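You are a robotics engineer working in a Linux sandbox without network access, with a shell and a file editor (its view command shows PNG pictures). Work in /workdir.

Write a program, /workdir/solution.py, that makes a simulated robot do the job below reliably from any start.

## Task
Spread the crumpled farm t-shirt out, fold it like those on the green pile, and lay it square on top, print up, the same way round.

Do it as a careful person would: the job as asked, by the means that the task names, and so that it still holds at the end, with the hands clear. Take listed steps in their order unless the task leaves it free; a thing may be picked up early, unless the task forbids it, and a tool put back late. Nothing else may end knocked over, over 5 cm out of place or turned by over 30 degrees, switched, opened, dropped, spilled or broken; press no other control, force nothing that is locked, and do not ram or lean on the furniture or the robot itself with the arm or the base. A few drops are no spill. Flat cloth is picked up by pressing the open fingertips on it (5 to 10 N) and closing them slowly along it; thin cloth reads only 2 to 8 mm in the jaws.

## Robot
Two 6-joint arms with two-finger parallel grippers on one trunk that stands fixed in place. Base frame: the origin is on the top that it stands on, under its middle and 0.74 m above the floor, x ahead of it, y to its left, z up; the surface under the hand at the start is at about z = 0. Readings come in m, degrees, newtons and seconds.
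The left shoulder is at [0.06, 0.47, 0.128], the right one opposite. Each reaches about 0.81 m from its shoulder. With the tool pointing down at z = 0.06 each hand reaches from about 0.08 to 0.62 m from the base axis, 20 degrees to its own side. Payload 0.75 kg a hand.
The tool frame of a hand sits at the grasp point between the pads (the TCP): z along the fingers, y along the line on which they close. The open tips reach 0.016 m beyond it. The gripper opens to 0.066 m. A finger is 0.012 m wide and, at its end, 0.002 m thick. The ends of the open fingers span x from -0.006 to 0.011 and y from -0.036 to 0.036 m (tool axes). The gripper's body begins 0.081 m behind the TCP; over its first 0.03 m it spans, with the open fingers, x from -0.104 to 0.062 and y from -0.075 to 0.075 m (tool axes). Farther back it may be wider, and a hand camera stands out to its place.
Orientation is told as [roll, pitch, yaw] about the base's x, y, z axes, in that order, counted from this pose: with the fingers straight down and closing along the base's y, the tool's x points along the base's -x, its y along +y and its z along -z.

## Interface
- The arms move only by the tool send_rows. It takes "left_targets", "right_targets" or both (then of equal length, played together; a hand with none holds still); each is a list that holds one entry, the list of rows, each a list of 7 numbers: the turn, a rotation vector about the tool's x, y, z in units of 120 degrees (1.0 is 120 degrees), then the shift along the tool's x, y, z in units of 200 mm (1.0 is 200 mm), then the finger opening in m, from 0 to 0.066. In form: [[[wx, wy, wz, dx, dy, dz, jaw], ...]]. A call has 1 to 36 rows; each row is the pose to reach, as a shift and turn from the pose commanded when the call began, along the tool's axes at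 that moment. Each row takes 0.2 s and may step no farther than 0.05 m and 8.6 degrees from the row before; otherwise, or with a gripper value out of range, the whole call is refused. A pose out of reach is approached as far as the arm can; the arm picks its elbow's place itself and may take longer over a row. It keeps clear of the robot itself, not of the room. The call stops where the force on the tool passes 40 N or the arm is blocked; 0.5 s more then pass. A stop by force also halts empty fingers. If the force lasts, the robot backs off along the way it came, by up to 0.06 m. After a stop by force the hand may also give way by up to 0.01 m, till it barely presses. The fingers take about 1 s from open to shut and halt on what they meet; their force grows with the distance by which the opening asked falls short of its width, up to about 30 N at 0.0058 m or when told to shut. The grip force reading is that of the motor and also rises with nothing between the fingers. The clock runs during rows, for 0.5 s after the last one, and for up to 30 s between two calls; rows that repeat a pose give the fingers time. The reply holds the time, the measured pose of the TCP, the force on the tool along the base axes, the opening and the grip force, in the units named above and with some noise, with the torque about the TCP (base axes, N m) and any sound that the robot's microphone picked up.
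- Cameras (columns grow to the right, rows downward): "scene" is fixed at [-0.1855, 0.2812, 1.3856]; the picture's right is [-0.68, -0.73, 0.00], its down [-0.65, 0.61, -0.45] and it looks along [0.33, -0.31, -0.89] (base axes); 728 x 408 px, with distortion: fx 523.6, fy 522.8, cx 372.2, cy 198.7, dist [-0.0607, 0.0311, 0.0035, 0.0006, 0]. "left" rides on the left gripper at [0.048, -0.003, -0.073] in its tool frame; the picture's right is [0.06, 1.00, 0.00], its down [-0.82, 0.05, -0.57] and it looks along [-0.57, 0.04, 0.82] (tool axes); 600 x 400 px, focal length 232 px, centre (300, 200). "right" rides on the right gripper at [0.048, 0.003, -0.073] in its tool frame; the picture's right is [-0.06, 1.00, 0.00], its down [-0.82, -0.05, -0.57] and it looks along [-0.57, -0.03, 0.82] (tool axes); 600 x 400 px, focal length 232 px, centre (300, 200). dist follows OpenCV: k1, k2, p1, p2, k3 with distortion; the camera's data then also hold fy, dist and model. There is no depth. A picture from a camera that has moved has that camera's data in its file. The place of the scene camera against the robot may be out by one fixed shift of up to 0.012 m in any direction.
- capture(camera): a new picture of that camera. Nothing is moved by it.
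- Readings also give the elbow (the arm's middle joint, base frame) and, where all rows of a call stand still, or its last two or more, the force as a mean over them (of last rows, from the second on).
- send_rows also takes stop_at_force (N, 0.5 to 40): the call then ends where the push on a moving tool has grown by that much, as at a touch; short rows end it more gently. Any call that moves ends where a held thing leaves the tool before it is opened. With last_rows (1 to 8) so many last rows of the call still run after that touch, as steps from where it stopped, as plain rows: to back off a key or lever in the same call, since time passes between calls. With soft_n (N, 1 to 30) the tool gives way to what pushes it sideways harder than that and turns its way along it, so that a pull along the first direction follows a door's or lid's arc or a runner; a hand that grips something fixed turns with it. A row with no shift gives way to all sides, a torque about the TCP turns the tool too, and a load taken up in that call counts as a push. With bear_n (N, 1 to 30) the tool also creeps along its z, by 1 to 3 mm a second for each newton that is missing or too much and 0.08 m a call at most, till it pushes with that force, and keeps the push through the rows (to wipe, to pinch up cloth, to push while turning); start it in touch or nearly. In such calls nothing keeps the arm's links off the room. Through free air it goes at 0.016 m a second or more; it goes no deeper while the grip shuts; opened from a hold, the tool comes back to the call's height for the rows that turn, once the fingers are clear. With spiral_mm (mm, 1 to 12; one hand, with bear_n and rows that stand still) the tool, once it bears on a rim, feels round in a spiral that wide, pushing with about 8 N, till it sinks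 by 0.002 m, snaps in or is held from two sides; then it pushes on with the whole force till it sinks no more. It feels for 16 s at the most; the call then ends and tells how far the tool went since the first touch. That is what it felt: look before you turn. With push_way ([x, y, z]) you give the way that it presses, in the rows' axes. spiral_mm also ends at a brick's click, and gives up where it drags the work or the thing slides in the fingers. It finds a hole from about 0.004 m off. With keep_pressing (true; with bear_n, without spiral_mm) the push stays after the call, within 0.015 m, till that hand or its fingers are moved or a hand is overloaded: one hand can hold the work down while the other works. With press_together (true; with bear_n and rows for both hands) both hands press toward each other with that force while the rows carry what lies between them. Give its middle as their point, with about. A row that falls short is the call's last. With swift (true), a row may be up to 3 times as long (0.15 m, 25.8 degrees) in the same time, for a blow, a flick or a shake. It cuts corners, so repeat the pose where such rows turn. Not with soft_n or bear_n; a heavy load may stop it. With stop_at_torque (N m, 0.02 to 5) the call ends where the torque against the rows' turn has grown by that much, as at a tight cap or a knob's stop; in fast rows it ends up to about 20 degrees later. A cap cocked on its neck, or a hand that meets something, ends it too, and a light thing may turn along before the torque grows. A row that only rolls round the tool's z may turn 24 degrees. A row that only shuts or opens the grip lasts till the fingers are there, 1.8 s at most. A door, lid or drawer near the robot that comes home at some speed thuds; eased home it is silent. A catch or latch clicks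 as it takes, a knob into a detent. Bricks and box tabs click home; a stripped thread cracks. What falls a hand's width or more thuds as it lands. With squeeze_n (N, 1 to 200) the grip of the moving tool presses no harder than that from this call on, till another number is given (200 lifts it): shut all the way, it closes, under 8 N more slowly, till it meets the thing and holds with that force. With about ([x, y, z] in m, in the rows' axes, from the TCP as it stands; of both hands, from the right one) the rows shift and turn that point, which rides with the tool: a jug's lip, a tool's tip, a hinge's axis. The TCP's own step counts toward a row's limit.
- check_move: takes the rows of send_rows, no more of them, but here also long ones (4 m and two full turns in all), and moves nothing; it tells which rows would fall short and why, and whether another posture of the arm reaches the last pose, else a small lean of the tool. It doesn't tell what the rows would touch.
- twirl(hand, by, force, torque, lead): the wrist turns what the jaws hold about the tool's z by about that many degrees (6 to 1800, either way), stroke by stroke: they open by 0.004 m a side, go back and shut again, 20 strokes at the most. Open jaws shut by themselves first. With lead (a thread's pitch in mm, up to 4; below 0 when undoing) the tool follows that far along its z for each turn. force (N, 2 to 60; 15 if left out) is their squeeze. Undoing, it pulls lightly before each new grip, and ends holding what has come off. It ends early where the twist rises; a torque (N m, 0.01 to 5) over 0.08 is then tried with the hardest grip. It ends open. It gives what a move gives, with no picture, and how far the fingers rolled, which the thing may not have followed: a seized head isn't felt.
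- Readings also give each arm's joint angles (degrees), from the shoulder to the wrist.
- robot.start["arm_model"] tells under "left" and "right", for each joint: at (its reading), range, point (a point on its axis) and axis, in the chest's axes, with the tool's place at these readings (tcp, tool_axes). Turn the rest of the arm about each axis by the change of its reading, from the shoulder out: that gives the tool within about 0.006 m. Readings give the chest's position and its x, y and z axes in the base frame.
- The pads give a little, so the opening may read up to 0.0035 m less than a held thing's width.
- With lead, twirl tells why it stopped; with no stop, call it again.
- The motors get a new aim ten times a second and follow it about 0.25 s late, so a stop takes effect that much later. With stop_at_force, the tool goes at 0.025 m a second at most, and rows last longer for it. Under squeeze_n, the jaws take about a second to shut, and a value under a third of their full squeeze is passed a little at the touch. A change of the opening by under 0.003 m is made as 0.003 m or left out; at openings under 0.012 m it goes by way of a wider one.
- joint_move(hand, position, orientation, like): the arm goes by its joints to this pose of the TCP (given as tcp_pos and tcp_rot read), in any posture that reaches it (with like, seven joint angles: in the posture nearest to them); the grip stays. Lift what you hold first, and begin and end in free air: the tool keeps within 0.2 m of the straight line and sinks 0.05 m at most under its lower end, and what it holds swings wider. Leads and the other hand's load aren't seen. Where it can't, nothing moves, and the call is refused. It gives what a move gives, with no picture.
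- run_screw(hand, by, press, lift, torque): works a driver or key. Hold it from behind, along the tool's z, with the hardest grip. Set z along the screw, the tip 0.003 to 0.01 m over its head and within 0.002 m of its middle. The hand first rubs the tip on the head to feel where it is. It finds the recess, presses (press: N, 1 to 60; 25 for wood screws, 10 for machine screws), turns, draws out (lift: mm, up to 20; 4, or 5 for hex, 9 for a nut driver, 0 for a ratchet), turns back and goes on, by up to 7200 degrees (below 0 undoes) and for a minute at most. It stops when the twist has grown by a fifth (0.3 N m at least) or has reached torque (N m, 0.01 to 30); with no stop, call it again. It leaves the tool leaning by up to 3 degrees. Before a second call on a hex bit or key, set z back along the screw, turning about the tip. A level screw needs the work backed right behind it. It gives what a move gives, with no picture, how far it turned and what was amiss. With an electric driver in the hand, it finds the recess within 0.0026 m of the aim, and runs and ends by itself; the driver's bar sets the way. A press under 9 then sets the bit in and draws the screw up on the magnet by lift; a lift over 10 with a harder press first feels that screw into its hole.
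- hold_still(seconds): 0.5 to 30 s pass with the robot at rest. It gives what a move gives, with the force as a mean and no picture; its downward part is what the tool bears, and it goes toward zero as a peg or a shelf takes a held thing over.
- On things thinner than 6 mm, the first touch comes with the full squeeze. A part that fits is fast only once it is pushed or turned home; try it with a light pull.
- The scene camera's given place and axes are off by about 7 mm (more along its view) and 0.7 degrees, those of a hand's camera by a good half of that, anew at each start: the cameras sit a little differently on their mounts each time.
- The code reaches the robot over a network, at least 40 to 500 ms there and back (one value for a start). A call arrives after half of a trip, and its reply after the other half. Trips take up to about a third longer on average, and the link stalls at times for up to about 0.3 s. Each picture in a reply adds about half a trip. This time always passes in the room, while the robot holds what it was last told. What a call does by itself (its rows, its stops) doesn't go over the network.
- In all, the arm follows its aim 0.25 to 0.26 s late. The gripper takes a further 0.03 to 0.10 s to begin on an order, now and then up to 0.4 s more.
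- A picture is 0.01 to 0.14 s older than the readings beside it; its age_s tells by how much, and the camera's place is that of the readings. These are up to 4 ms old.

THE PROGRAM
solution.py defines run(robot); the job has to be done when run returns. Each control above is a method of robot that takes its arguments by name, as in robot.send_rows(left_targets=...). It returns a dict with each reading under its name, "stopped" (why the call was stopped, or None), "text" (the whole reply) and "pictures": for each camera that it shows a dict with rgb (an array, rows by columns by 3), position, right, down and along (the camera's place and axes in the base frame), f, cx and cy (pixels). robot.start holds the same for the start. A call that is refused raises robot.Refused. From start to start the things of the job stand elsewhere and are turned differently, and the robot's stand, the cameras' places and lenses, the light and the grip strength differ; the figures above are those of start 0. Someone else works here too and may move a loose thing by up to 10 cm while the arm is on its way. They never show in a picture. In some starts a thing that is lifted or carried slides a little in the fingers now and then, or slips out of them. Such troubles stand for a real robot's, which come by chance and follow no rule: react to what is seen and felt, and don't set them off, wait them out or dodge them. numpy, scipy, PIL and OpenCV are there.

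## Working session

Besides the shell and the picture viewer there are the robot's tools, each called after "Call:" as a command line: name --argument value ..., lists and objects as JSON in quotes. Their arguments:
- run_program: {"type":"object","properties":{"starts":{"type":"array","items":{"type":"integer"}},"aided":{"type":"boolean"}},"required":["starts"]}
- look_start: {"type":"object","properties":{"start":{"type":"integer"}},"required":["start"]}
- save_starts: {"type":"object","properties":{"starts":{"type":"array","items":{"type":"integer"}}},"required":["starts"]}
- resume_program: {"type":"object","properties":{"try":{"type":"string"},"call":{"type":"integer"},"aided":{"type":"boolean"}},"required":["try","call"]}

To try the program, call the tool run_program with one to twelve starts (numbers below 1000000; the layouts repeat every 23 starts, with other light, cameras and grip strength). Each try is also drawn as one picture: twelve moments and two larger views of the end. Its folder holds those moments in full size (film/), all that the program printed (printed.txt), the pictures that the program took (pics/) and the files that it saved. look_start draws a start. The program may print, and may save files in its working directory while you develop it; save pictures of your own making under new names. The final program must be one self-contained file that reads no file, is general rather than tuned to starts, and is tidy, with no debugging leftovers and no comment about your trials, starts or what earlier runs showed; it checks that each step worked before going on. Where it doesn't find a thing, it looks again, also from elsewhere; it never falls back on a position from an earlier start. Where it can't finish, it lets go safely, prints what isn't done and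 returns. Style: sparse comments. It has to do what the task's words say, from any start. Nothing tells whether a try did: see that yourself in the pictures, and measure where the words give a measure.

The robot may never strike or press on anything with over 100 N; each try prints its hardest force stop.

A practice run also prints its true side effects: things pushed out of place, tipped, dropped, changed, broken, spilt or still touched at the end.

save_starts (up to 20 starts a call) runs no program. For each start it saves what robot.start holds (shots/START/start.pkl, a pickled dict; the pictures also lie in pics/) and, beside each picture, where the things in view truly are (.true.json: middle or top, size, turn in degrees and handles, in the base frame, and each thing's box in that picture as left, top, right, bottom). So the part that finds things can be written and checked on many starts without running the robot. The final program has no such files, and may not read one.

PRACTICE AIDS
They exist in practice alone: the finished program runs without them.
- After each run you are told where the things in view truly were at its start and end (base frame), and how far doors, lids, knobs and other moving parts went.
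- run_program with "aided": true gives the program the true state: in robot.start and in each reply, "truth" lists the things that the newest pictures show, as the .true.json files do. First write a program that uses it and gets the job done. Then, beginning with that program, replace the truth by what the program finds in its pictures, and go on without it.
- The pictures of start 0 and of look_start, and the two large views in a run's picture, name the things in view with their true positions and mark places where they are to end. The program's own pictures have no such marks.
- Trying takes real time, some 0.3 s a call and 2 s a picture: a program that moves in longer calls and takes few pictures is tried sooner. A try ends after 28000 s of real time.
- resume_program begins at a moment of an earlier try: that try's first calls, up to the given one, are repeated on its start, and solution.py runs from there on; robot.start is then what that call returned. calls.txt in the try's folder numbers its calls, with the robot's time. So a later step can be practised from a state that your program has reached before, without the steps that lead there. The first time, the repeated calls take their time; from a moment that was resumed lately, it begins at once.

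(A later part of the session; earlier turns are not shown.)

```bash
cd /workdir; cp solution.py dev/solution_021.py; ls; ls dev; wc -l dev/*.py
```

```text
build.sh
dev
mont.py
pics
res.py
runs
setvar.py
sheet.py
shots
solution.py
start0
util.py
v
a_arms.py
a_base.py
b_hands.py
b_view.py
c_hands.py
c_hands_e13.py
c_hands_e7.py
d_print.py
d_shape.py
dbg.py
dry.py
e10.py
e11.py
e12.py
e13.py
e2.py
e3.py
e4.py
e5.py
e6.py
e7.py
e8.py
e9.py
ed.py
f_job.py
fake.py
lib0.py
old
solution_015.py
solution_019.py
solution_020.py
solution_021.py
v6
var.py
x1.py
   235 dev/a_arms.py
   280 dev/a_base.py
   135 dev/b_hands.py
   124 dev/b_view.py
   235 dev/c_hands.py
   185 dev/c_hands_e13.py
   167 dev/c_hands_e7.py
    75 dev/d_print.py
   168 dev/d_shape.py
    65 dev/dbg.py
    21 dev/dry.py
   418 dev/e10.py
   416 dev/e11.py
   483 dev/e12.py
   441 dev/e13.py
    47 dev/e2.py
    64 dev/e3.py
    87 dev/e4.py
    88 dev/e5.py
   158 dev/e6.py
   269 dev/e7.py
   334 dev/e8.py
   410 dev/e9.py
     6 dev/ed.py
   435 dev/f_job.py
    39 dev/fake.py
    87 dev/lib0.py
  1077 dev/solution_015.py
  1159 dev/solution_019.py
  1327 dev/solution_020.py
  1348 dev/solution_021.py
    11 dev/var.py
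    45 dev/x1.py
 10439 total
```

```bash
cd /workdir; cat dev/f_job.py
```

```text
WORK_Y = 0.135
STRIP_HALF = 0.079
FOLD_TRAVEL = 0.485
CARRY_GRIP = 0.052
FLAT_SLEEVE = 0.222
ATTEMPTS, LAST_START = 7, 2200


def pair(x, apart, y=WORK_Y):
    return {h: np.array([x, y + side * apart / 2]) for h, side in SIDE_OF.items()}


def stretch_and_lay(worker, left, right, apart, widest, sleeves=False):
    """Lifts the shirt by two corners, pulls it taut between them and lays it down."""
    arms = worker.arms
    worker.pinch(worker.tip_grip("right", right))
    worker.pinch(worker.tip_grip("left", left))
    yaw = {"left": np.clip(arms.aim["left"][YAW], -110, 20), "right": np.clip(arms.aim["right"][YAW], 40, 130)}
    y = 0.115 if sleeves else WORK_Y
    arms.go({h: worker.drawn_back(h, 0.12) for h in HANDS}, worker.both(pair(0.25, apart, y), 0.4, lean=20, yaw=yaw))
    while apart < widest:
        arms.go(worker.both(pair(0.25, apart + 0.02, y), 0.4))
        if (arms.now["right_force"][1] - arms.now["left_force"][1]) / 2 > 5.2:
            break
        apart += 0.02
    worker.check()
    rest = {"left": pose(), "rows": 4}
    if sleeves:
        arms.go(worker.both(pair(0.12, apart, y), 0.41), rest, step=0.033)
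        arms.go(*worker.lay(pair(0.12, apart, y), pair(worker.wall - 0.115, apart), 0.38), step=0.1, swift=True)
    else:
        arms.go(worker.both(pair(0.16, apart), 0.39), rest, *worker.lay(pair(0.16, apart), pair(0.46, apart), 0.28),
                step=0.033)
    worker.let_go()
    worker.park()


def lay_by_hem(worker, left, right, ahead=1):
    """Hangs the shirt, which lies `ahead` of its hem or not, from the hem's corners and lays it out collar first."""
    arms, across = worker.arms, unit(left - right)
    back = ahead * left_of(across)
    for h, corner in (("right", right), ("left", left)):
        worker.pinch(worker.edge_grip(h, corner - 0.016 * back, -SIDE_OF[h] * across, heading(back), 0.019, 0.038))
    apart, rolled = 0.306, {"left": -90, "right": 90}
    near, far = pair(0.065, apart), pair(min(worker.wall, 0.6) - 0.112, apart)
    arms.go({h: pose(arms.aim[h][:2] - [0.06 * (ahead < 0), 0], 0.12) for h in HANDS},
            worker.both(pair(0.25, apart - 0.02), 0.475, lean=20, side=0, yaw=rolled))
    arms.go(worker.both(near, 0.475), {"left": pose(), "rows": 4}, step=0.033)
    worker.check()
    arms.go(*worker.lay(near, far, 0.41, yaw={h: ([0.87, 1], [rolled[h], 0.1 * rolled[h]]) for h in HANDS}),
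            step=0.11, swift=True)
    worker.let_go(HANDS, 0.03, {h: [0, 0.02 * side] for h, side in SIDE_OF.items()})
    worker.park()


def draw_out(worker, grip, height=0.0):
    """Hangs the shirt from one hand, lays it in a line and opens it by the two ends of that line."""
    h, start, end = "left", np.array([0.35, 0.52]), np.array([0.35, -0.02])
    worker.pinch(grip, height)
    lift = [worker.drawn_back(h, 0.15), worker.at(h, (0.33, 0.33), 0.45, lean=30, yaw=-40)]
    if length(grip.xy - worker.pile.frame.origin) < 0.25:
        # Straight up, so that the cloth peels off the pile and does not drag it.
        lift = [worker.at(h, grip.xy + [0, 0.035], 0.3, lean=50), worker.at(h, (0.28, 0.02), 0.47, lean=55),
                worker.at(h, (0.33, 0.33), 0.52, lean=45, yaw=-40)]
    worker.arms.go(*[{h: p} for p in lift], {h: worker.at(h, start, 0.58, lean=60)}, {h: pose(), "rows": 5},
                   *worker.lay({h: start}, {h: end}, 0.48, lean={h: ([0, 1], [50, 0])}), step=0.042)
    worker.let_go([h])
    worker.park()
    ends = sorted(tips(worker.shirt()), key=lambda tip: length(tip[0] - end))
    if len(ends) < 2:
        raise Trouble("no corners show")
    mark(worker, "line", [ends[-1], ends[0]])  # DBG
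    stretch_and_lay(worker, ends[-1], ends[0], min(length(ends[-1][0] - ends[0][0]) - 0.01, 0.48), 0.53)


def fetch(worker, grip):
    """Brings the shirt to where the left hand reaches it."""
    worker.pinch(grip)
    worker.arms.go({"right": worker.drawn_back("right", 0.42)}, {"right": worker.at("right", (0.36, -0.05), 0.42)},
                   {"right": worker.at("right", (0.36, 0.1), 0.04)})
    worker.let_go(["right"])
    worker.park()


def take_off_pile(worker):
    pile = worker.pile
    for place in ([0.06, 0.055], pile.print.place, [-0.06, 0.05]):
        view = worker.look(0.05)
        if pile.track(view.pic) or pieces(view.cloth & ~pile.mask(), 0.015):
            return
        spot = pile.frame.table(place), -pile.frame.across
        worker.attempt(draw_out, worker.tip_grip("left", spot, inset=0, slack=16), 0.05)


def steps_from_flat(mask, frame, fit, print_up, times):
    """What would better a shirt that lies open, and corners to hang it from; None where it is ready to fold."""
    uv = frame.own(outline(mask))
    middle = uv[abs(uv[:, 1]) < 0.1, 0]
    body = np.percentile(middle, 90) - np.percentile(middle, 30)
    ends = [outermost(frame, mask, side, 0.27, 0.39) for side in (-1, 1)]
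    sleeves = [(frame.table(end), -side * frame.across) for end, side in zip(ends, (-1, 1))]
    log("   FLAT", body.round(3), np.round(ends, 3).tolist())  # DBG
    steps = [(stretch_and_lay, *sleeves, min(0.43, length(ends[0] - ends[1]) + 0.01), 0.465, True)]
    if print_up:
        return [], sleeves
    if fit < 0.88 - 0.02 * times or body < 0.403 - 0.008 * times:
        return steps, sleeves
    if times < 1 and (-ends[0][1] < FLAT_SLEEVE or ends[1][1] < 0.18):
        hem = [frame.table(outermost(frame, mask, side, -0.03, 0.08, -0.6)) for side in (-1, 1)]
        return [(lay_by_hem, *hem, -1)] + steps, sleeves
    return None


def steps_from_folded(mask, corners, clear, print_up):
    """What would open a shirt that lies folded over once, and corners to hang it from."""
    ring, found = outline(mask), tips(mask, 140) or tips(mask, 175)
    near = [min(found, key=lambda tip: length(tip[0] - corner)) for corner in corners]
    for i in HEM:
        if length(near[i][0] - corners[i]) > 0.025:
            near[i] = ring[length(ring - corners[i]).argmin()], unit(GRID[mask].mean(0) - corners[i])
    error = np.array([length(tip[0] - corner) for tip, corner in zip(near, corners)])
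    edge = np.linspace(near[0][0], near[1][0], 9)
    straight = cKDTree(ring).query(edge)[0].max() < 0.025 and 0.25 < length(edge[0] - edge[-1]) < 0.35
    log("err", np.round(error, 3), straight)  # DBG
    hem, sleeves = (sorted([near[i] for i in two], key=lambda tip: -tip[0][1]) for two in (HEM, SLEEVES))
    steps, holds = [], [near[i] for i in SLEEVES + HEM if clear[i] and error[i] < 0.03]
    if clear[HEM].all() and error[HEM].max() < 0.05 and straight:
        steps.append((lay_by_hem, hem[0][0], hem[1][0]))
    if clear[SLEEVES].all() and error[SLEEVES].max() < 0.07:
        if print_up and not steps:
            # It would end print up; hanging it from the left sleeve turns it over.
            return [], sleeves[:1] + holds
        steps.append((stretch_and_lay, *sleeves, 0.43, 0.465, True))
    return steps, holds


def spread(worker, shapes):
    """Gets the shirt flat, print down and collar toward the robot, and returns its frame."""
    before, stuck, times_flat = np.zeros(MAP_SHAPE, bool), 0, 0
    for _ in range(12):
        mask = worker.shirt()
        stuck = stuck + 1 if overlap(mask, before) > 0.9 else 0
        before = mask
        print_up = (worker.view.orange & mask).sum() > 30
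        frame, fit = fit_flat(mask)
        likeness, corners, clear = shapes.fit(mask)
        log("state", round(fit, 2), round(frame.angle), round(likeness, 2), clear, (worker.view.orange & mask).sum(), stuck)  # DBG
        if worker.arms.now["clock"] > V["abort"]: raise SystemError  # DBG
        plan = [], []
        if fit > 0.77 and abs(wrap(frame.angle - 180)) < 20:
            mark(worker, "flat", [], [frame.table(np.vstack([SHIRT, SHIRT[:1]]))])  # DBG
            plan = steps_from_flat(mask, frame, fit, print_up, times_flat)
            if plan is None:
                return frame
            times_flat += not print_up
        elif likeness > 0.82:
            plan = steps_from_folded(mask, corners, clear, print_up)
        if fit <= 0.77: mark(worker, "laid" if likeness > 0.82 else "heap", plan[1][:1] or lobes(mask)[:1])  # DBG
        steps, holds = plan
        holds = holds + lobes(mask) + tips(mask, 160)
        for step, hand in ((draw_out, "left"), (fetch, "right")):
            if len(steps) <= stuck:
                steps += [(step, grip) for grip in (worker.tip_grip(hand, tip) for tip in holds) if grip.room > 0]
        if not steps:
            raise Trouble("the shirt lies out of reach")
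        worker.attempt(*steps[stuck % len(steps)])
    raise Trouble("the shirt is not spread out")


def turn_over(worker, grip, end):
    """Carries a flap in an arc to `end`, and keeps hold of it."""
    h = grip.hand
    worker.pinch(grip)
    way, reach = unit(end - grip.xy), length(end - grip.xy)
    first = grip.pose[LEAN:JAW] @ [outward(h, grip.pose), left_of(outward(h, grip.pose))]
    legs = []
    for angle in np.radians(np.arange(30, 181, 30)):
        t = (1 - np.cos(angle)) / 2
        legs.append({h: worker.at(h, grip.xy + t * reach * way, 0.02 + 0.014 * t + 0.38 * reach * np.sin(angle),
                                  toward=(1 - t) * first - t * 40 * way)})
    worker.arms.go(*legs, step=0.03)
    worker.check([h])


def leave_flap(worker, inward):
    worker.let_go(["left"], 0.026, {"left": 0.016 * inward})
    worker.park(["left"])


def fold_sleeve(worker, frame, side, mask):
    inward, before = -side * frame.across, outline(mask)
    turned_up = side * outermost(frame, mask, side, 0.27, 0.37)[1] < FLAT_SLEEVE
    u, v = outermost(frame, worker.clear_of_foot(mask), side, 0.27, 0.335) * [1, side]
    half = STRIP_HALF - 0.005 * turned_up
    log("   sleeve", side, round(u, 3), round(v, 3))  # DBG
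    if v < half + 0.02:
        return
    other = edge_at(frame, before, -side, 0.25, 0.38)
    if side < 0 and other > 0:
        half += np.clip(0.6 * (STRIP_HALF + 0.006 - other), -0.006, 0.012)
    # The fold's loop takes up cloth; a sleeve with its cuff turned up is stiffer and pulls the fold farther in.
    end = 2 * half - v + 0.048 + 0.01 * side + 0.02 * (side > 0 and turned_up)
    grip = worker.tip_grip("left", (frame.table([u, side * v]), inward), inset=0.009, opening=0.034, slack=16)
    turn_over(worker, grip, frame.table([u + 0.012, side * np.fmax(end, 0.03 - other)]))
    points = worker.free_edges(0.007)
    too_wide = edge_at(follow(frame, before, points, side), points, side, 0.27, 0.39) - half
    log("   too wide", round(too_wide, 3)); mark(worker, "held")  # DBG
    if too_wide > 0.006:
        p, by = worker.arms.aim["left"], min(1.8 * too_wide, 0.05) * inward
        worker.arms.go(*[{"left": pose(p[:2] + t * by, z)} for t, z in ((0.3, 0.06), (1, 0.055), (1, p[2]))], step=0.02)
    leave_flap(worker, inward)


def fold_hem(worker, frame, side, mask):
    inward, corner = -side * frame.across, outermost(frame, mask, side, -0.03, 0.08, -0.6)
    log("   hem", side, corner.round(3))  # DBG
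    if abs(corner[1]) < STRIP_HALF + 0.009:
        return
    grip = worker.edge_grip("left", frame.table(corner) + 0.012 * inward, frame.along, frame.angle - 270, slack=24)
    turn_over(worker, grip, frame.table([0.01 - 0.012 * side, side * (STRIP_HALF - 0.044 + 0.012 * side)]))
    leave_flap(worker, inward)


def tuck_in(worker, frame, side, uv, edge):
    """Folds what sticks out at `uv` in over the strip's edge."""
    inward = -side * frame.across
    grip = worker.tip_grip("left", (frame.table(uv), inward), inset=0.009, opening=0.034, slack=16)
    turn_over(worker, grip, frame.table([uv[0], side * min(2 * edge - abs(uv[1]) + 0.009, edge - 0.028)]))
    leave_flap(worker, inward)


def fold_sides(worker, frame):
    """Folds both sides in, which leaves a strip."""
    mask = worker.shirt(0.007)
    for side in (1, -1):
        for step in (fold_sleeve, fold_hem, tuck_in):
            widest = outermost(frame, worker.clear_of_foot(mask), side, -0.03, 0.42)
            if step is not tuck_in:
                worker.attempt(step, frame, side, mask)
            elif abs(widest[1]) > STRIP_HALF + 0.032:
                log("   rest", side, widest.round(3))  # DBG
                worker.attempt(step, frame, side, widest, STRIP_HALF)
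            else:
                continue
            before, mask = outline(mask), worker.shirt(0.007)
            frame = follow(frame, before, outline(mask), side)
            profile(step.__name__, frame, outline(mask), side); mark(worker, "fold", [], guide(frame))  # DBG
    for side in (1, -1):
        strip, half = fit_box(mask)
        widest = outermost(strip, mask, side, -half[0] - 0.02, half[0] + 0.02)
        if abs(widest[1]) > max(half[1] + 0.017, STRIP_HALF + 0.02):
            log("   rest2", side, widest.round(3), half.round(3))  # DBG
            worker.attempt(tuck_in, strip, side, widest, half[1])
            mask = worker.shirt(0.007)
    strip, half = fit_box(mask)
    log("STRIP", strip.origin.round(3), round(strip.angle, 1), (2 * half).round(3)); mark(worker, "strip", [], [boxline(strip, half)])  # DBG
    if not (0.19 < half[0] < 0.235 and 0.062 < half[1] < 0.1 and abs(strip.angle) < 20):
        raise Trouble("the sides are not folded in")
    return strip, mask


def fold_in_half(worker, strip, mask):
    """Swings the collar end over onto the hem end, briskly, so that the sleeves stay in."""
    arms = worker.arms
    neck, hem = end_at(strip, mask, -1), end_at(strip, mask, 1)
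    edges = side_edges(strip, mask, neck + 0.042)
    arms.go({"left": worker.at("left", edges["left"] + [0.08, 0.14], 0.15, yaw=-100, lean=0),
             "right": worker.at("right", edges["right"] + [0.05, -0.02], 0.13, yaw=100, lean=10)})
    held = {}
    for h in ("right", "left"):
        inward = -SIDE_OF[h] * strip.across
        held[h] = worker.pinch(worker.edge_grip(h, edges[h], inward, strip.angle + 180, bite=0.018, dip=4), 0.006)
        worker.shift[h] = arms.measured(h)[:2] - held[h]
        if h == "right":
            pitch = np.degrees(np.arcsin(arms.fingers(h)[:2] @ strip.along))
            arms.go({h: worker.at(h, arms.aim[h][:2] - worker.shift[h] - 0.005 * inward, arms.aim[h][2] + 0.005,
                                  26 * inward + 0.85 * pitch * strip.along)})
    start = strip.own((held["left"] + held["right"]) / 2)
    end = np.array([2 * neck + FOLD_TRAVEL - start[0], strip.own(sum(side_edges(strip, mask, hem - 0.06).values()) / 2)[1]])
    back = np.clip(strip.table([neck + FOLD_TRAVEL, 0])[0] - (worker.wall - 0.052), 0, 0.06)
    apart = length(held["left"] - held["right"]) + 0.026
    yaws = {h: arms.aim[h][YAW] for h in HANDS}

    def leg(t, z, rolled):
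        poses = {}
        for h, side in SIDE_OF.items():
            poses[h] = worker.at(h, strip.table(start + t * (end - start) + [-back, side * apart / 2]), z,
                                 toward=-side * 32 * strip.across + 18 * t * strip.along,
                                 yaw=yaws[h] + rolled * (strip.angle - yaws[h]))
            poses[h][2] += (0.012 if z < 0.05 else 0.03) * length(poses[h][:2] - SHOULDER[h][:2])
        return poses
    arms.go(leg(0, 0.028, 0), step=0.03)
    worker.check()
    arc = (0.12, 0.09), (0.35, 0.135), (0.64, 0.128), (0.86, 0.09), (0.95, 0.055)
    arms.go(*[leg(t, z, 0.09 + 0.1 * i) for i, (t, z) in enumerate(arc)], step=0.138, swift=True)
    arms.go(leg(0.97, 0.048, 1))
    arms.go({h: p + np.r_[arms.lag(h).clip(-0.012, 0.012) * [1, 1, 0.5], 0, 0, 0, 0]
             for h, p in leg(1, 0.036, 1).items()}, step=0.02)
    worker.check()
    worker.let_go(HANDS, 0.03, {h: 0.022 * side * strip.across for h, side in SIDE_OF.items()})
    worker.park()


class Packet:
    """The folded shirt on the table, measured against the pile."""

    def __init__(self, worker):
        pile = worker.pile
        self.mask = worker.shirt(0.012)
        self.frame, self.half = fit_box(self.mask)
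        top = View(worker.view.pic, 0.035)
        printed, likeness = pile.print.find(top, self.frame)
        self.print = Print(top, self.frame)
        _, aside, turned = self.frame.offset(printed)
        uv = self.frame.own(outline(self.mask))
        beyond = np.r_[abs(uv[:, 1]).max(), -uv[:, 0].min(), uv[:, 0].max() - 0.007] - self.half[[1, 0, 0]]
        log("PACKET", self.frame.origin.round(3), round(self.frame.angle, 1), (2 * self.half).round(3), "beyond", beyond.round(3), "print", self.frame.offset(printed).round(3), round(likeness, 2), "fill", round(self.mask.sum() * CELL ** 2 / (4 * self.half.prod()), 2)); mark(worker, "packet", [], [boxline(self.frame, self.half)])  # DBG
        if likeness < 0.6 or abs(self.half - pile.half).max() > 0.025:
            raise Trouble("the shirt is not folded print up")
        self.faults = [fault for fault, found in (
            ("it is not of the pile's size", abs(2 * (self.half - pile.half) - 0.003).max() > 0.018),
            ("something sticks out of it", beyond.max() > 0.014),
            ("it is not square", self.mask.sum() * CELL ** 2 < 0.95 * 4 * self.half.prod() or abs(turned + 4) > 10),
            ("its collar is not in the middle", abs(aside) > 0.019),
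            ("it is not smooth", likeness < 0.87)) if found]


def carry_to_pile(worker, packet):
    """Takes the packet by both sides near its fold, slides it behind the pile and draws it on, steering by its print."""
    arms, pile, box = worker.arms, worker.pile, packet.frame
    edges = side_edges(box, packet.mask, CARRY_GRIP - packet.half[0])
    yaws, held = {"left": 0, "right": 180}, {}
    for h in ("right", "left"):
        grip = worker.edge_grip(h, edges[h], -SIDE_OF[h] * box.across, box.angle + yaws[h], bite=0.031, opening=0.049,
                                dip=16, scoop=14)
        held[h] = worker.pinch(grip, 0.016, least=0.0038)
    apart = length(held["left"] - held["right"]) + 0.014
    first = {h: np.degrees(np.arcsin(arms.fingers(h)[:2] @ box.along)) for h in HANDS}
    # How the fingers lean, along and across the packet: as taken, behind the pile, lifted and on the pile.
    leans = {"left": [(first["left"], -26), (5, -42), (3, -45), (-8, -40)],
             "right": [(first["right"], 24), (-5, 20), (-14, 14), (-26, 5)]}
    taken = box.own((held["left"] + held["right"]) / 2)
    correction = np.zeros(3)
    log("   HELD", round(apart, 3), {h: round(first[h]) for h in HANDS}, [round(arms.width(h), 4) for h in HANDS])  # DBG

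    def leg(frame, z, stage):
        poses = {}
        for h, sag in (("left", 0.019), ("right", 0.006)):
            lean = leans[h][stage]
            place = frame.moved(*taken).moved(*correction).table([-0.012 * np.radians(lean[0] - first[h]), SIDE_OF[h] * apart / 2])
            poses[h] = worker.at(h, place, z + sag * (z > 0.05), toward=frame.table(lean) - frame.origin,
                                 yaw=frame.angle + yaws[h])
        return poses

    def steer(frame):
        worker.check()
        seen, likeness = packet.print.find(worker.look(0.077), frame, 0.03, 12)
        error = frame.moved(*packet.print.place).offset(seen.moved(*packet.print.place))
        log("   SEEN", error.round(3), round(likeness, 2), "corr", correction.round(3)); mark(worker, V["names"].pop(0), [], [boxline(pile.frame, pile.half), boxline(frame, packet.half)])  # DBG
        if likeness > 0.55:
            correction[:] = (correction - error * [1, 1, 0.4 * (likeness > 0.66)]).clip([-0.025, -0.02, -8], [0.025, 0.02, 8])

    V["names"] = ["short", "near", "there"]  # DBG
    pile.track(worker.look().pic)
    goal = pile.frame.moved(turn=1)
    arms.go(leg(box, 0.04, 0), leg(goal.moved(0.26, V["aside"]), 0.048, 1), step=0.025)
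    worker.check()
    worker.look(0.03); mark(worker, "slid", [], [boxline(pile.frame, pile.half), boxline(goal.moved(0.26, V["aside"]), packet.half)])  # DBG
    # Lengthwise, so that the folds stay shut, and so high that the trailing cloth does not pull the pile along.
    correction[1] = 0.005
    arms.go(leg(goal.moved(0.225, 0.2 * V["aside"] - 0.007), 0.128, 2), leg(goal.moved(0.065), 0.128, 3),
            {**leg(goal.moved(0.026), 0.08, 3), "rows": 2}, step=0.135 if V["swift"] else 0.045, swift=V["swift"])
    steer(goal.moved(0.026))
    arms.go(leg(goal.moved(0.02), 0.092, 3), leg(goal.moved(0.008), 0.082, 3), step=0.015)
    steer(goal.moved(0.008))
    arms.go(leg(goal, 0.07, 3), step=0.015)
    steer(goal)  # DBG
    worker.check()
    # The outstretched left arm sags as it draws back.
    worker.let_go(HANDS, 0.036, {"left": 0.024 * goal.across + 0.004 * goal.along, "right": -0.02 * goal.across},
                  {"left": 0.018})
    arms.go({h: pose(arms.aim[h][:2] + by, 0.17) for h, by in (("left", [0.06, 0.06]), ("right", [0.1, 0]))}, anyway=True)
    worker.park()


def faults_on_pile(worker, packet):
    pile = worker.pile
    seen, likeness = packet.print.find(worker.look(0.077), pile.frame, 0.03, 15)
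    off = pile.frame.offset(seen)
    edges = View(worker.view.pic, 0.052)
    uv = pile.frame.own(np.vstack([outline(piece) for piece in pieces(edges.cloth)]))
    (far, left), (near, right) = uv.max(0) - pile.half, -uv.min(0) - pile.half
    worker.view = edges; mark(worker, "done", [], [boxline(pile.frame, pile.half), boxline(seen, packet.half)])  # DBG
    log("DONE", off.round(3), round(likeness, 2), "far near left right", np.round([far, near, left, right], 3))  # DBG
    return [fault for fault, found in (
        ("it is not square on the pile", (abs(off) > [0.013, 0.014, 9]).any() or far < 0),
        ("it sticks out over the pile", far > 0.028 or near > 0.022 or max(left, right) > 0.018),
        ("it is not smooth on the pile", likeness < 0.87)) if found]


def fold_and_stack(worker, shapes, last):
    """One go at the whole job; returns what is wrong with the outcome."""
    take_off_pile(worker)
    fold_in_half(worker, *fold_sides(worker, spread(worker, shapes)))
    packet = Packet(worker)
    log("FAULTS", packet.faults)  # DBG
    if packet.faults and not last and not V["force"]:
        return packet.faults
    carry_to_pile(worker, packet)
    return packet.faults + faults_on_pile(worker, packet)


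def run(robot):
    robot = Spy(robot); setup(robot)  # DBG
    worker, shapes, faults = Worker(robot), FoldedShapes(), []
    for attempt in range(1, ATTEMPTS + 1):
        last = attempt == ATTEMPTS or worker.arms.now["clock"] > LAST_START
        try:
            if worker.pile is None:
                worker.park()
                worker.look()
                worker.pile = worker.search(Pile)
            faults = fold_and_stack(worker, shapes, last)
        except SystemError: return  # DBG
        except (Trouble, ValueError, IndexError) as trouble:
            log("TROUBLE", traceback.format_exc()[-700:])  # DBG
            faults = [str(trouble)]
            worker.give_up()
        log("ATTEMPT", attempt, worker.arms.now["clock"], faults)  # DBG
        if V["force"]: V["next"](); continue  # DBG
        if not faults or last:
            break
    print("Not done: " + "; ".join(faults) if faults else "The shirt lies folded on the pile.")
```

```bash
cd /workdir; cat dev/a_arms.py dev/b_view.py
```

```text
"""Spread a crumpled t-shirt, fold it like those on the pile and lay it on top."""
from contextlib import suppress

import cv2
import numpy as np
from scipy import ndimage, optimize
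from scipy.spatial import cKDTree
from scipy.spatial.transform import Rotation

HANDS = ("left", "right")
OTHER = {"left": "right", "right": "left"}
SIDE_OF = {"left": 1, "right": -1}
SHOULDER = {"left": np.array([0.06, 0.47, 0.128]), "right": np.array([0.06, -0.47, 0.128])}
UPPER_ARM, FOREARM, HAND_LENGTH = 0.3057, 0.3, 0.2
SIDE_WALL = -0.585
FINGERS_DOWN = np.diag([-1.0, 1.0, -1.0])
UP = np.array([0.0, 0.0, 1.0])
# The gripper as balls: x, y, z in the tool frame, radius.
GRIPPER = np.array([
    [0, 0.022, 0.005, 0.011], [0, -0.022, 0.005, 0.011], [0, 0.03, -0.045, 0.025], [0, -0.03, -0.045, 0.025],
    [0, 0.05, -0.1, 0.033], [0, -0.05, -0.1, 0.033], [-0.1, 0, -0.118, 0.04], [-0.05, 0, -0.125, 0.03],
    [0.048, 0, -0.088, 0.02], [0, 0, -0.15, 0.042], [0, 0, -0.2, 0.042]])
RADII = np.r_[GRIPPER[:, 3], [0.035] * 5, 0.065]
YAW, LEAN, SIDE, JAW = 3, 4, 5, 6


class Trouble(Exception):
    """A step did not work."""


def length(v):
    return np.linalg.norm(v, axis=-1)


def unit(v):
    v = np.asarray(v, float)
    return v / np.maximum(length(v), 1e-9)[..., None]


def heading(v):
    return np.degrees(np.arctan2(v[..., 1], v[..., 0]))


def direction(degrees):
    return np.stack([np.cos(np.radians(degrees)), np.sin(np.radians(degrees))], -1)


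def left_of(v):
    return np.stack([-v[..., 1], v[..., 0]], -1)


def wrap(degrees, period=360.0):
    return (degrees + period / 2) % period - period / 2


def outward(hand, place):
    return unit(np.asarray(place)[..., :2] - SHOULDER[hand][:2])


def pose(xy=(None, None), z=None, yaw=None, lean=None, side=None, jaw=None):
    """The fingers close across `yaw`; their tips lean away from the shoulder and to the left of that.

    What is left out stays as it is."""
    return np.array([xy[0], xy[1], z, yaw, lean, side, jaw], float)


def tilted(toward):
    t = np.radians(toward).reshape(-1, 2)
    return Rotation.from_rotvec(np.stack([t[:, 1], -t[:, 0], np.zeros(len(t))], -1))


def orientation(hand, poses):
    out = outward(hand, poses)
    tilt = tilted(poses[..., LEAN, None] * out + poses[..., SIDE, None] * left_of(out))
    spin = Rotation.from_rotvec(np.radians(poses[..., YAW]).reshape(-1, 1) * UP)
    return ((tilt * spin).as_matrix() @ FINGERS_DOWN).reshape(*poses.shape[:-1], 3, 3)


def arm_shape(hand, poses):
    """Centres of the balls that cover gripper and forearm, and the room left in the joints (m, roughly)."""
    p, R = poses[..., :3], orientation(hand, poses)
    wrist = p - HAND_LENGTH * R[..., 2]
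    d = wrist - SHOULDER[hand]
    span, radius, plane = length(d), length(d[..., :2]), unit(d[..., :2])
    rise = np.arctan2(d[..., 2], radius)
    rise += np.arccos(((span ** 2 + UPPER_ARM ** 2 - FOREARM ** 2) / (2 * span * UPPER_ARM)).clip(-1, 1))
    elbow = SHOULDER[hand] + UPPER_ARM * np.concatenate([np.cos(rise)[..., None] * plane, np.sin(rise)[..., None]], -1)
    fingers, arm = R[..., 2], wrist - elbow
    bend = np.degrees(np.arctan2(arm[..., 2], (arm[..., :2] * plane).sum(-1))
                      - np.arctan2((fingers[..., :2] * plane).sum(-1), -fingers[..., 2])) + 90
    askew = np.degrees(np.arcsin(abs((left_of(plane) * fingers[..., :2]).sum(-1))))
    ahead = (d[..., :2] * outward(hand, p)).sum(-1)
    room = np.min([0.6 - span, span - 0.14, ahead - 0.07, (125 - bend) * 0.003, (bend - askew - 10) * 0.003], axis=0)
    gripper = p[..., None, :] + np.einsum("...ij,kj->...ki", R, GRIPPER[:, :3])
    forearm = wrist[..., None, :] + np.linspace(0, 1, 7)[1:, None] * (elbow - wrist)[..., None, :]
    return np.concatenate([gripper, forearm], -2), room


def clearance(hand, poses, wall, other=None):
    """Least gap to joint limits, walls, shelf, table, pole, the arms' feet and the other arm (its poses)."""
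    c, room = arm_shape(hand, poses)
    shelf = np.maximum([wall - 0.105, -0.55, 0.3] - c, c - [wall, 0.2, 0.46]).clip(0)
    pole = np.hypot(c[..., 0] + 0.15 * c[..., 2], c[..., 1]) - np.where(c[..., 2] < 0.1, 0.05, 0.03)
    gaps = [wall - c[..., 0], c[..., 1] - SIDE_WALL, length(shelf), pole,
            np.where(np.arange(len(RADII)) < 4, 1, c[..., 2])]
    for s in SHOULDER.values():
        for radius, height in ((0.085, 0.16), (0.118, 0.022)):
            gaps.append(np.hypot((length(c[..., :2] - s[:2]) - radius).clip(0), (c[..., 2] - height).clip(0)))
    if other is not None:
        c2 = arm_shape(OTHER[hand], other)[0]
        squares = (c * c).sum(-1)[..., None] + (c2 * c2).sum(-1)[..., None, :] - 2 * c @ c2.swapaxes(-1, -2)
        gaps.append((np.sqrt(squares.clip(0)) - RADII).min(-1))
    return np.minimum(room, (np.min(gaps, axis=0) - RADII).min(-1))


class Arms:
    """Moves both hands along paths given in the base frame."""

    def __init__(self, robot, wall):
        self.robot = robot
        self.now = robot.start
        self.wall = {h: wall for h in HANDS}
        self.aim = {h: self.measured(h) for h in HANDS}

    def measured(self, hand):
        p = np.array(self.now[hand + "_tcp_pos"], float)
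        turn = Rotation.from_euler("xyz", self.now[hand + "_tcp_rot"], degrees=True)
        tips, out = turn.apply(-UP), outward(hand, p)
        toward = np.degrees(np.arccos(np.clip(-tips[2], -1, 1))) * unit(tips[:2])
        yaw = heading((tilted(toward).inv() * turn).apply([1.0, 0, 0])[0])
        return pose(p, p[2], heading(out) + wrap(yaw - heading(out)), toward @ out, toward @ left_of(out),
                    self.width(hand) if self.width(hand) > 0.02 else 0.0)

    def width(self, hand):
        return self.now[hand + "_grip_width"]

    def holds(self, hand):
        return 0.0004 < self.width(hand) < 0.025

    def lag(self, hand):
        return (self.aim[hand] - self.measured(hand))[:3]

    def fingers(self, hand):
        return orientation(hand, self.aim[hand])[:, 2]

    def picture(self, camera):
        return self.robot.capture(camera=camera)["pictures"][camera]

    def go(self, *legs, step=0.045, exact=False, anyway=False, **options):
        """Each leg maps hands to poses, and may name its "step" or least "rows".

        Unless `exact`, the hands lean more or less than asked where they need the room."""
        hands = [h for h in HANDS if any(h in leg for leg in legs)]
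        path, ends = {h: self.aim[h][None] for h in HANDS}, [0]
        for leg in legs:
            goal = {h: np.where(np.isnan(leg.get(h, pose())), path[h][-1], leg.get(h, pose())) for h in HANDS}
            n = max(int(max(length((goal[h] - path[h][-1])[:3]) / 0.02,
                            abs(goal[h] - path[h][-1])[YAW:JAW].max() / 6)) + 1 for h in hands)
            path = {h: np.vstack([path[h], np.linspace(path[h][-1], goal[h], n + 1)[1:]]) for h in HANDS}
            ends.append(ends[-1] + n)
        if not exact:
            for h in hands:
                path[h] = self._with_room(h, path[h], path[OTHER[h]])
            for h in hands:
                room = clearance(h, path[h], self.wall[h], path[OTHER[h]])
                if room.min() < min(-0.009, room[0] - 0.004) and not anyway:
                    log("   tight", h, room.min().round(3), path[h][room.argmin()].round(3))  # DBG
                    raise Trouble(f"the {h} arm has no room")
        turn = 22 if options.get("swift") else 8
        rows = [self._timed({h: path[h][a:b + 1] for h in hands}, leg.get("step", step), leg.get("rows", 1), turn)
                for leg, a, b in zip(legs, ends, ends[1:])]
        rows = {h: np.vstack([r[h] for r in rows]) for h in hands}
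        total = len(rows[hands[0]])
        for part in np.array_split(np.arange(total), -(-total // 36)):
            self._send({h: rows[h][part] for h in hands}, options)

    def _with_room(self, hand, path, other):
        if clearance(hand, path[1:], self.wall[hand], other[1:]).min() > 0.015:
            return path
        more = np.array([(lean, side) for lean in range(-72, 73, 4) for side in range(-30, 31, 6)], float)
        choices = np.repeat(path[:, None], len(more), axis=1)
        choices[..., LEAN:JAW] += more
        lack = (0.018 - clearance(hand, choices, self.wall[hand], other[:, None])).clip(0)
        cost = 0.002 * length(more) ** 2 + 4e5 * lack ** 2
        change = 0.04 * length(more[:, None] - more) ** 2
        best, came_from = np.where(more.any(1), np.inf, 0), []
        for row in cost[1:]:
            total = best + change
            came_from.append(total.argmin(1))
            best = total.min(1) + row
        picks = [best.argmin()]
        for links in came_from[::-1]:
            picks.append(links[picks[-1]])
        return choices[np.arange(len(path)), picks[::-1]]

    @staticmethod
    def _timed(path, step, least, turn):
        def efforts(poses):
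            each = []
            for h, p in poses.items():
                turns = Rotation.from_matrix(orientation(h, p))
                each += [length(np.diff(p[:, :3], axis=0)) / step,
                         np.degrees((turns[:-1].inv() * turns[1:]).magnitude()) / turn]
            return np.max(each, axis=0) + 1e-6
        total = np.r_[0, np.cumsum(efforts(path))]
        n = max(least, int(total[-1] * 0.97) + 1)
        while True:
            at = np.linspace(0, total[-1], n + 1)
            rows = {h: np.stack([np.interp(at, total, column) for column in p.T], -1) for h, p in path.items()}
            if efforts(rows).max() < 1.06:
                return {h: r[1:] for h, r in rows.items()}
            n += 1

    def _send(self, rows, options):
        targets = {}
        for h, poses in rows.items():
            R0 = orientation(h, self.aim[h])
            turns = Rotation.from_matrix(R0.T @ orientation(h, poses)).as_rotvec() / np.radians(120)
            shifts = (poses[:, :3] - self.aim[h][:3]) @ R0 / 0.2
            targets[h + "_targets"] = [np.hstack([turns, shifts, poses[:, JAW:].clip(0, 0.066)]).tolist()]
        try:
            self.now = self.robot.send_rows(**targets, **options)
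        except self.robot.Refused as refusal:
            raise Trouble(f"a move was refused: {refusal}")
        trouble = self.now["stopped"]
        for h, poses in rows.items():
            self.aim[h] = poses[-1].copy()
            if "bear_n" in options:
                self.aim[h][2] = self.measured(h)[2]
            elif length((self.measured(h) - self.aim[h])[:3]) > 0.04:
                trouble = trouble or f"the {h} hand fell short"
        if trouble:
            for h in rows:
                self.aim[h][:JAW] = self.measured(h)[:JAW]
            raise Trouble(str(trouble))


# The table seen from above: row 0 is farthest ahead, column 0 farthest left.
CELL = 0.002
FAR, LEFT = 0.7, 0.68
MAP_SHAPE = (400, 640)


def to_cell(xy):
    xy = np.asarray(xy, float)
    return np.stack([(LEFT - xy[..., 1]) / CELL, (FAR - xy[..., 0]) / CELL], -1)


def to_table(cell):
    cell = np.asarray(cell, float)
    return np.stack([FAR - cell[..., 1] * CELL, LEFT - cell[..., 0] * CELL], -1)


GRID = to_table(np.stack(np.meshgrid(np.arange(MAP_SHAPE[1]), np.arange(MAP_SHAPE[0])), -1))


def project(pic, points):
    d = np.asarray(points, float) - pic["position"]
    depth = np.maximum(d @ pic["along"], 1e-4)
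    x, y = d @ pic["right"] / depth, d @ pic["down"] / depth
    if "dist" in pic:
        k1, k2, p1, p2, k3 = pic["dist"]
        r = np.minimum(x * x + y * y, 2.0)
        g = 1 + r * (k1 + r * (k2 + r * k3))
        x, y = x * g + 2 * p1 * x * y + p2 * (r + 2 * x * x), y * g + p1 * (r + 2 * y * y) + 2 * p2 * x * y
    return np.stack([pic["f"] * x + pic["cx"], pic.get("fy", pic["f"]) * y + pic["cy"]], -1)


def from_above(pic, z=0.004):
    """The picture as a map of the plane at height z, and where the map is covered by it."""
    uv = project(pic, np.dstack([GRID, np.full(MAP_SHAPE, z)])).clip(-9, 9999).astype(np.float32)
    rows, columns = pic["rgb"].shape[:2]
    seen = (uv >= 1).all(-1) & (uv[..., 0] < columns - 2) & (uv[..., 1] < rows - 2)
    return cv2.remap(pic["rgb"].astype(np.float32), uv[..., 0], uv[..., 1], cv2.INTER_LINEAR), seen


def disc(radius):
    n = 2 * int(round(radius / CELL)) + 1
    return cv2.getStructuringElement(cv2.MORPH_ELLIPSE, (n, n))


def grown(mask, radius):
    return (cv2.dilate if radius > 0 else cv2.erode)(mask.astype(np.uint8), disc(abs(radius))) > 0


def outline(mask, spacing=0.002):
    """The longest contour, evenly sampled, anticlockwise seen from above."""
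    big = cv2.resize(cv2.GaussianBlur(mask.astype(np.float32), (0, 0), 0.8), None, fx=2, fy=2) > 0.45
    ring = max(cv2.findContours(big.astype(np.uint8), cv2.RETR_EXTERNAL, cv2.CHAIN_APPROX_NONE)[0], key=len)
    ring = ndimage.gaussian_filter1d(to_table(ring[:, 0] / 2 - 0.25), 1.5, axis=0, mode="wrap")
    return resampled(ring, spacing)


def resampled(ring, spacing):
    if np.sum(ring[:, 0] * np.roll(ring[:, 1], -1) - ring[:, 1] * np.roll(ring[:, 0], -1)) < 0:
        ring = ring[::-1]
    ring = np.vstack([ring, ring[:1]])
    s = np.r_[0, np.cumsum(np.linalg.norm(np.diff(ring, axis=0), axis=1))]
    even = np.arange(0, s[-1] - spacing / 2, spacing)
    return np.stack([np.interp(even, s, ring[:, k]) for k in range(2)], -1)


class View:
    """One picture mapped onto the table, with the cloth in it."""

    def __init__(self, pic, z=0.004):
        self.pic, self.z = pic, z
        rgb, self.seen = from_above(pic, z)
        self.seen &= (GRID[..., 0] > -0.04) & (GRID[..., 0] < 0.62) & (abs(GRID[..., 1] - 0.03) < 0.58)
        glare = rgb[..., 0] > 240
        bare = self.seen & ~glare & (rgb[..., 0] > 0.95 * rgb[..., 1]) & (rgb.sum(-1) > 200)
        tint = np.array([1.17, 1.0, 0.78])
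        if bare.sum() > 300:
            tint = np.median(rgb[bare] / rgb[bare][:, 1:2].clip(1), axis=0)
        bare |= self.seen & glare
        self.rgb = rgb / tint / (np.median(rgb[bare][:, 1]) if bare.any() else 180.0)
        r, g, b = np.moveaxis(cv2.GaussianBlur(self.rgb.astype(np.float32), (0, 0), 0.6), -1, 0)
        self.green = self.seen & ~glare & ((g - r) / (g + r + 0.1) > 0.1)
        self.orange = self.seen & ((r - g) / (g + r + 0.1) > 0.13) & (r > 0.45)
        self.orange &= grown(self.green, 0.012)
        self.dark = ~self.green & ~self.orange & (g < 0.36)
        cloth = grown(grown(self.green | self.orange, 0.002), -0.002)
        self.cloth = ndimage.binary_fill_holes(cloth)


def pieces(mask, least=0.004):
    """The separate parts of a mask with more than the least area, largest first."""
    labels, n = ndimage.label(grown(grown(mask, -0.003), 0.003))
    areas = np.bincount(labels.ravel())[1:] * CELL ** 2
    return [labels == i + 1 for i in np.argsort(-areas) if areas[i] > least]


def tips(mask, sharper=140, span=0.03):
    """Corners of a silhouette as (place, inward direction)."""
    ring, n = outline(mask), int(span / 0.002)
    a, b = np.roll(ring, n, 0) - ring, np.roll(ring, -n, 0) - ring
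    angle = np.degrees(np.arctan2(b[:, 0] * a[:, 1] - b[:, 1] * a[:, 0], (a * b).sum(1))) % 360
    found = np.where((angle == ndimage.minimum_filter1d(angle, 21, mode="wrap")) & (angle < sharper))[0]
    return [(ring[i], unit(unit(a[i]) + unit(b[i]))) for i in found]


def lobes(mask, radius=0.04):
    """Flaps that stand out from a heap, biggest first, in the form of tips."""
    beyond = ndimage.distance_transform_edt(~grown(grown(mask, -radius), radius)) * CELL * mask
    labels, n = ndimage.label(beyond > 0.004)
    sizes, corners = ndimage.sum(beyond, labels, range(1, n + 1)), tips(mask, 170)
    ends = [GRID[ndimage.maximum_position(beyond, labels, i + 1)] for i in np.argsort(-sizes)]
    return [min(corners, key=lambda t: length(t[0] - end)) for end in ends]


def find_wall(pic):
    """How far ahead the bright table top ends."""
    rgb, seen = from_above(pic, 0.0)
    band = abs(GRID[0, :, 1] - 0.05) < 0.25
    light = np.log(rgb[:, band].sum(-1) + 20)
    drop = (light[4:] - light[:-4]) * (seen[4:, band] & seen[:-4, band])
    drop = np.percentile(ndimage.maximum_filter1d(drop, 3, axis=0), 35, axis=1)
    ahead = GRID[2:-2, 0, 0]
    return ahead[np.argmax(drop * (ahead > 0.45))]
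```

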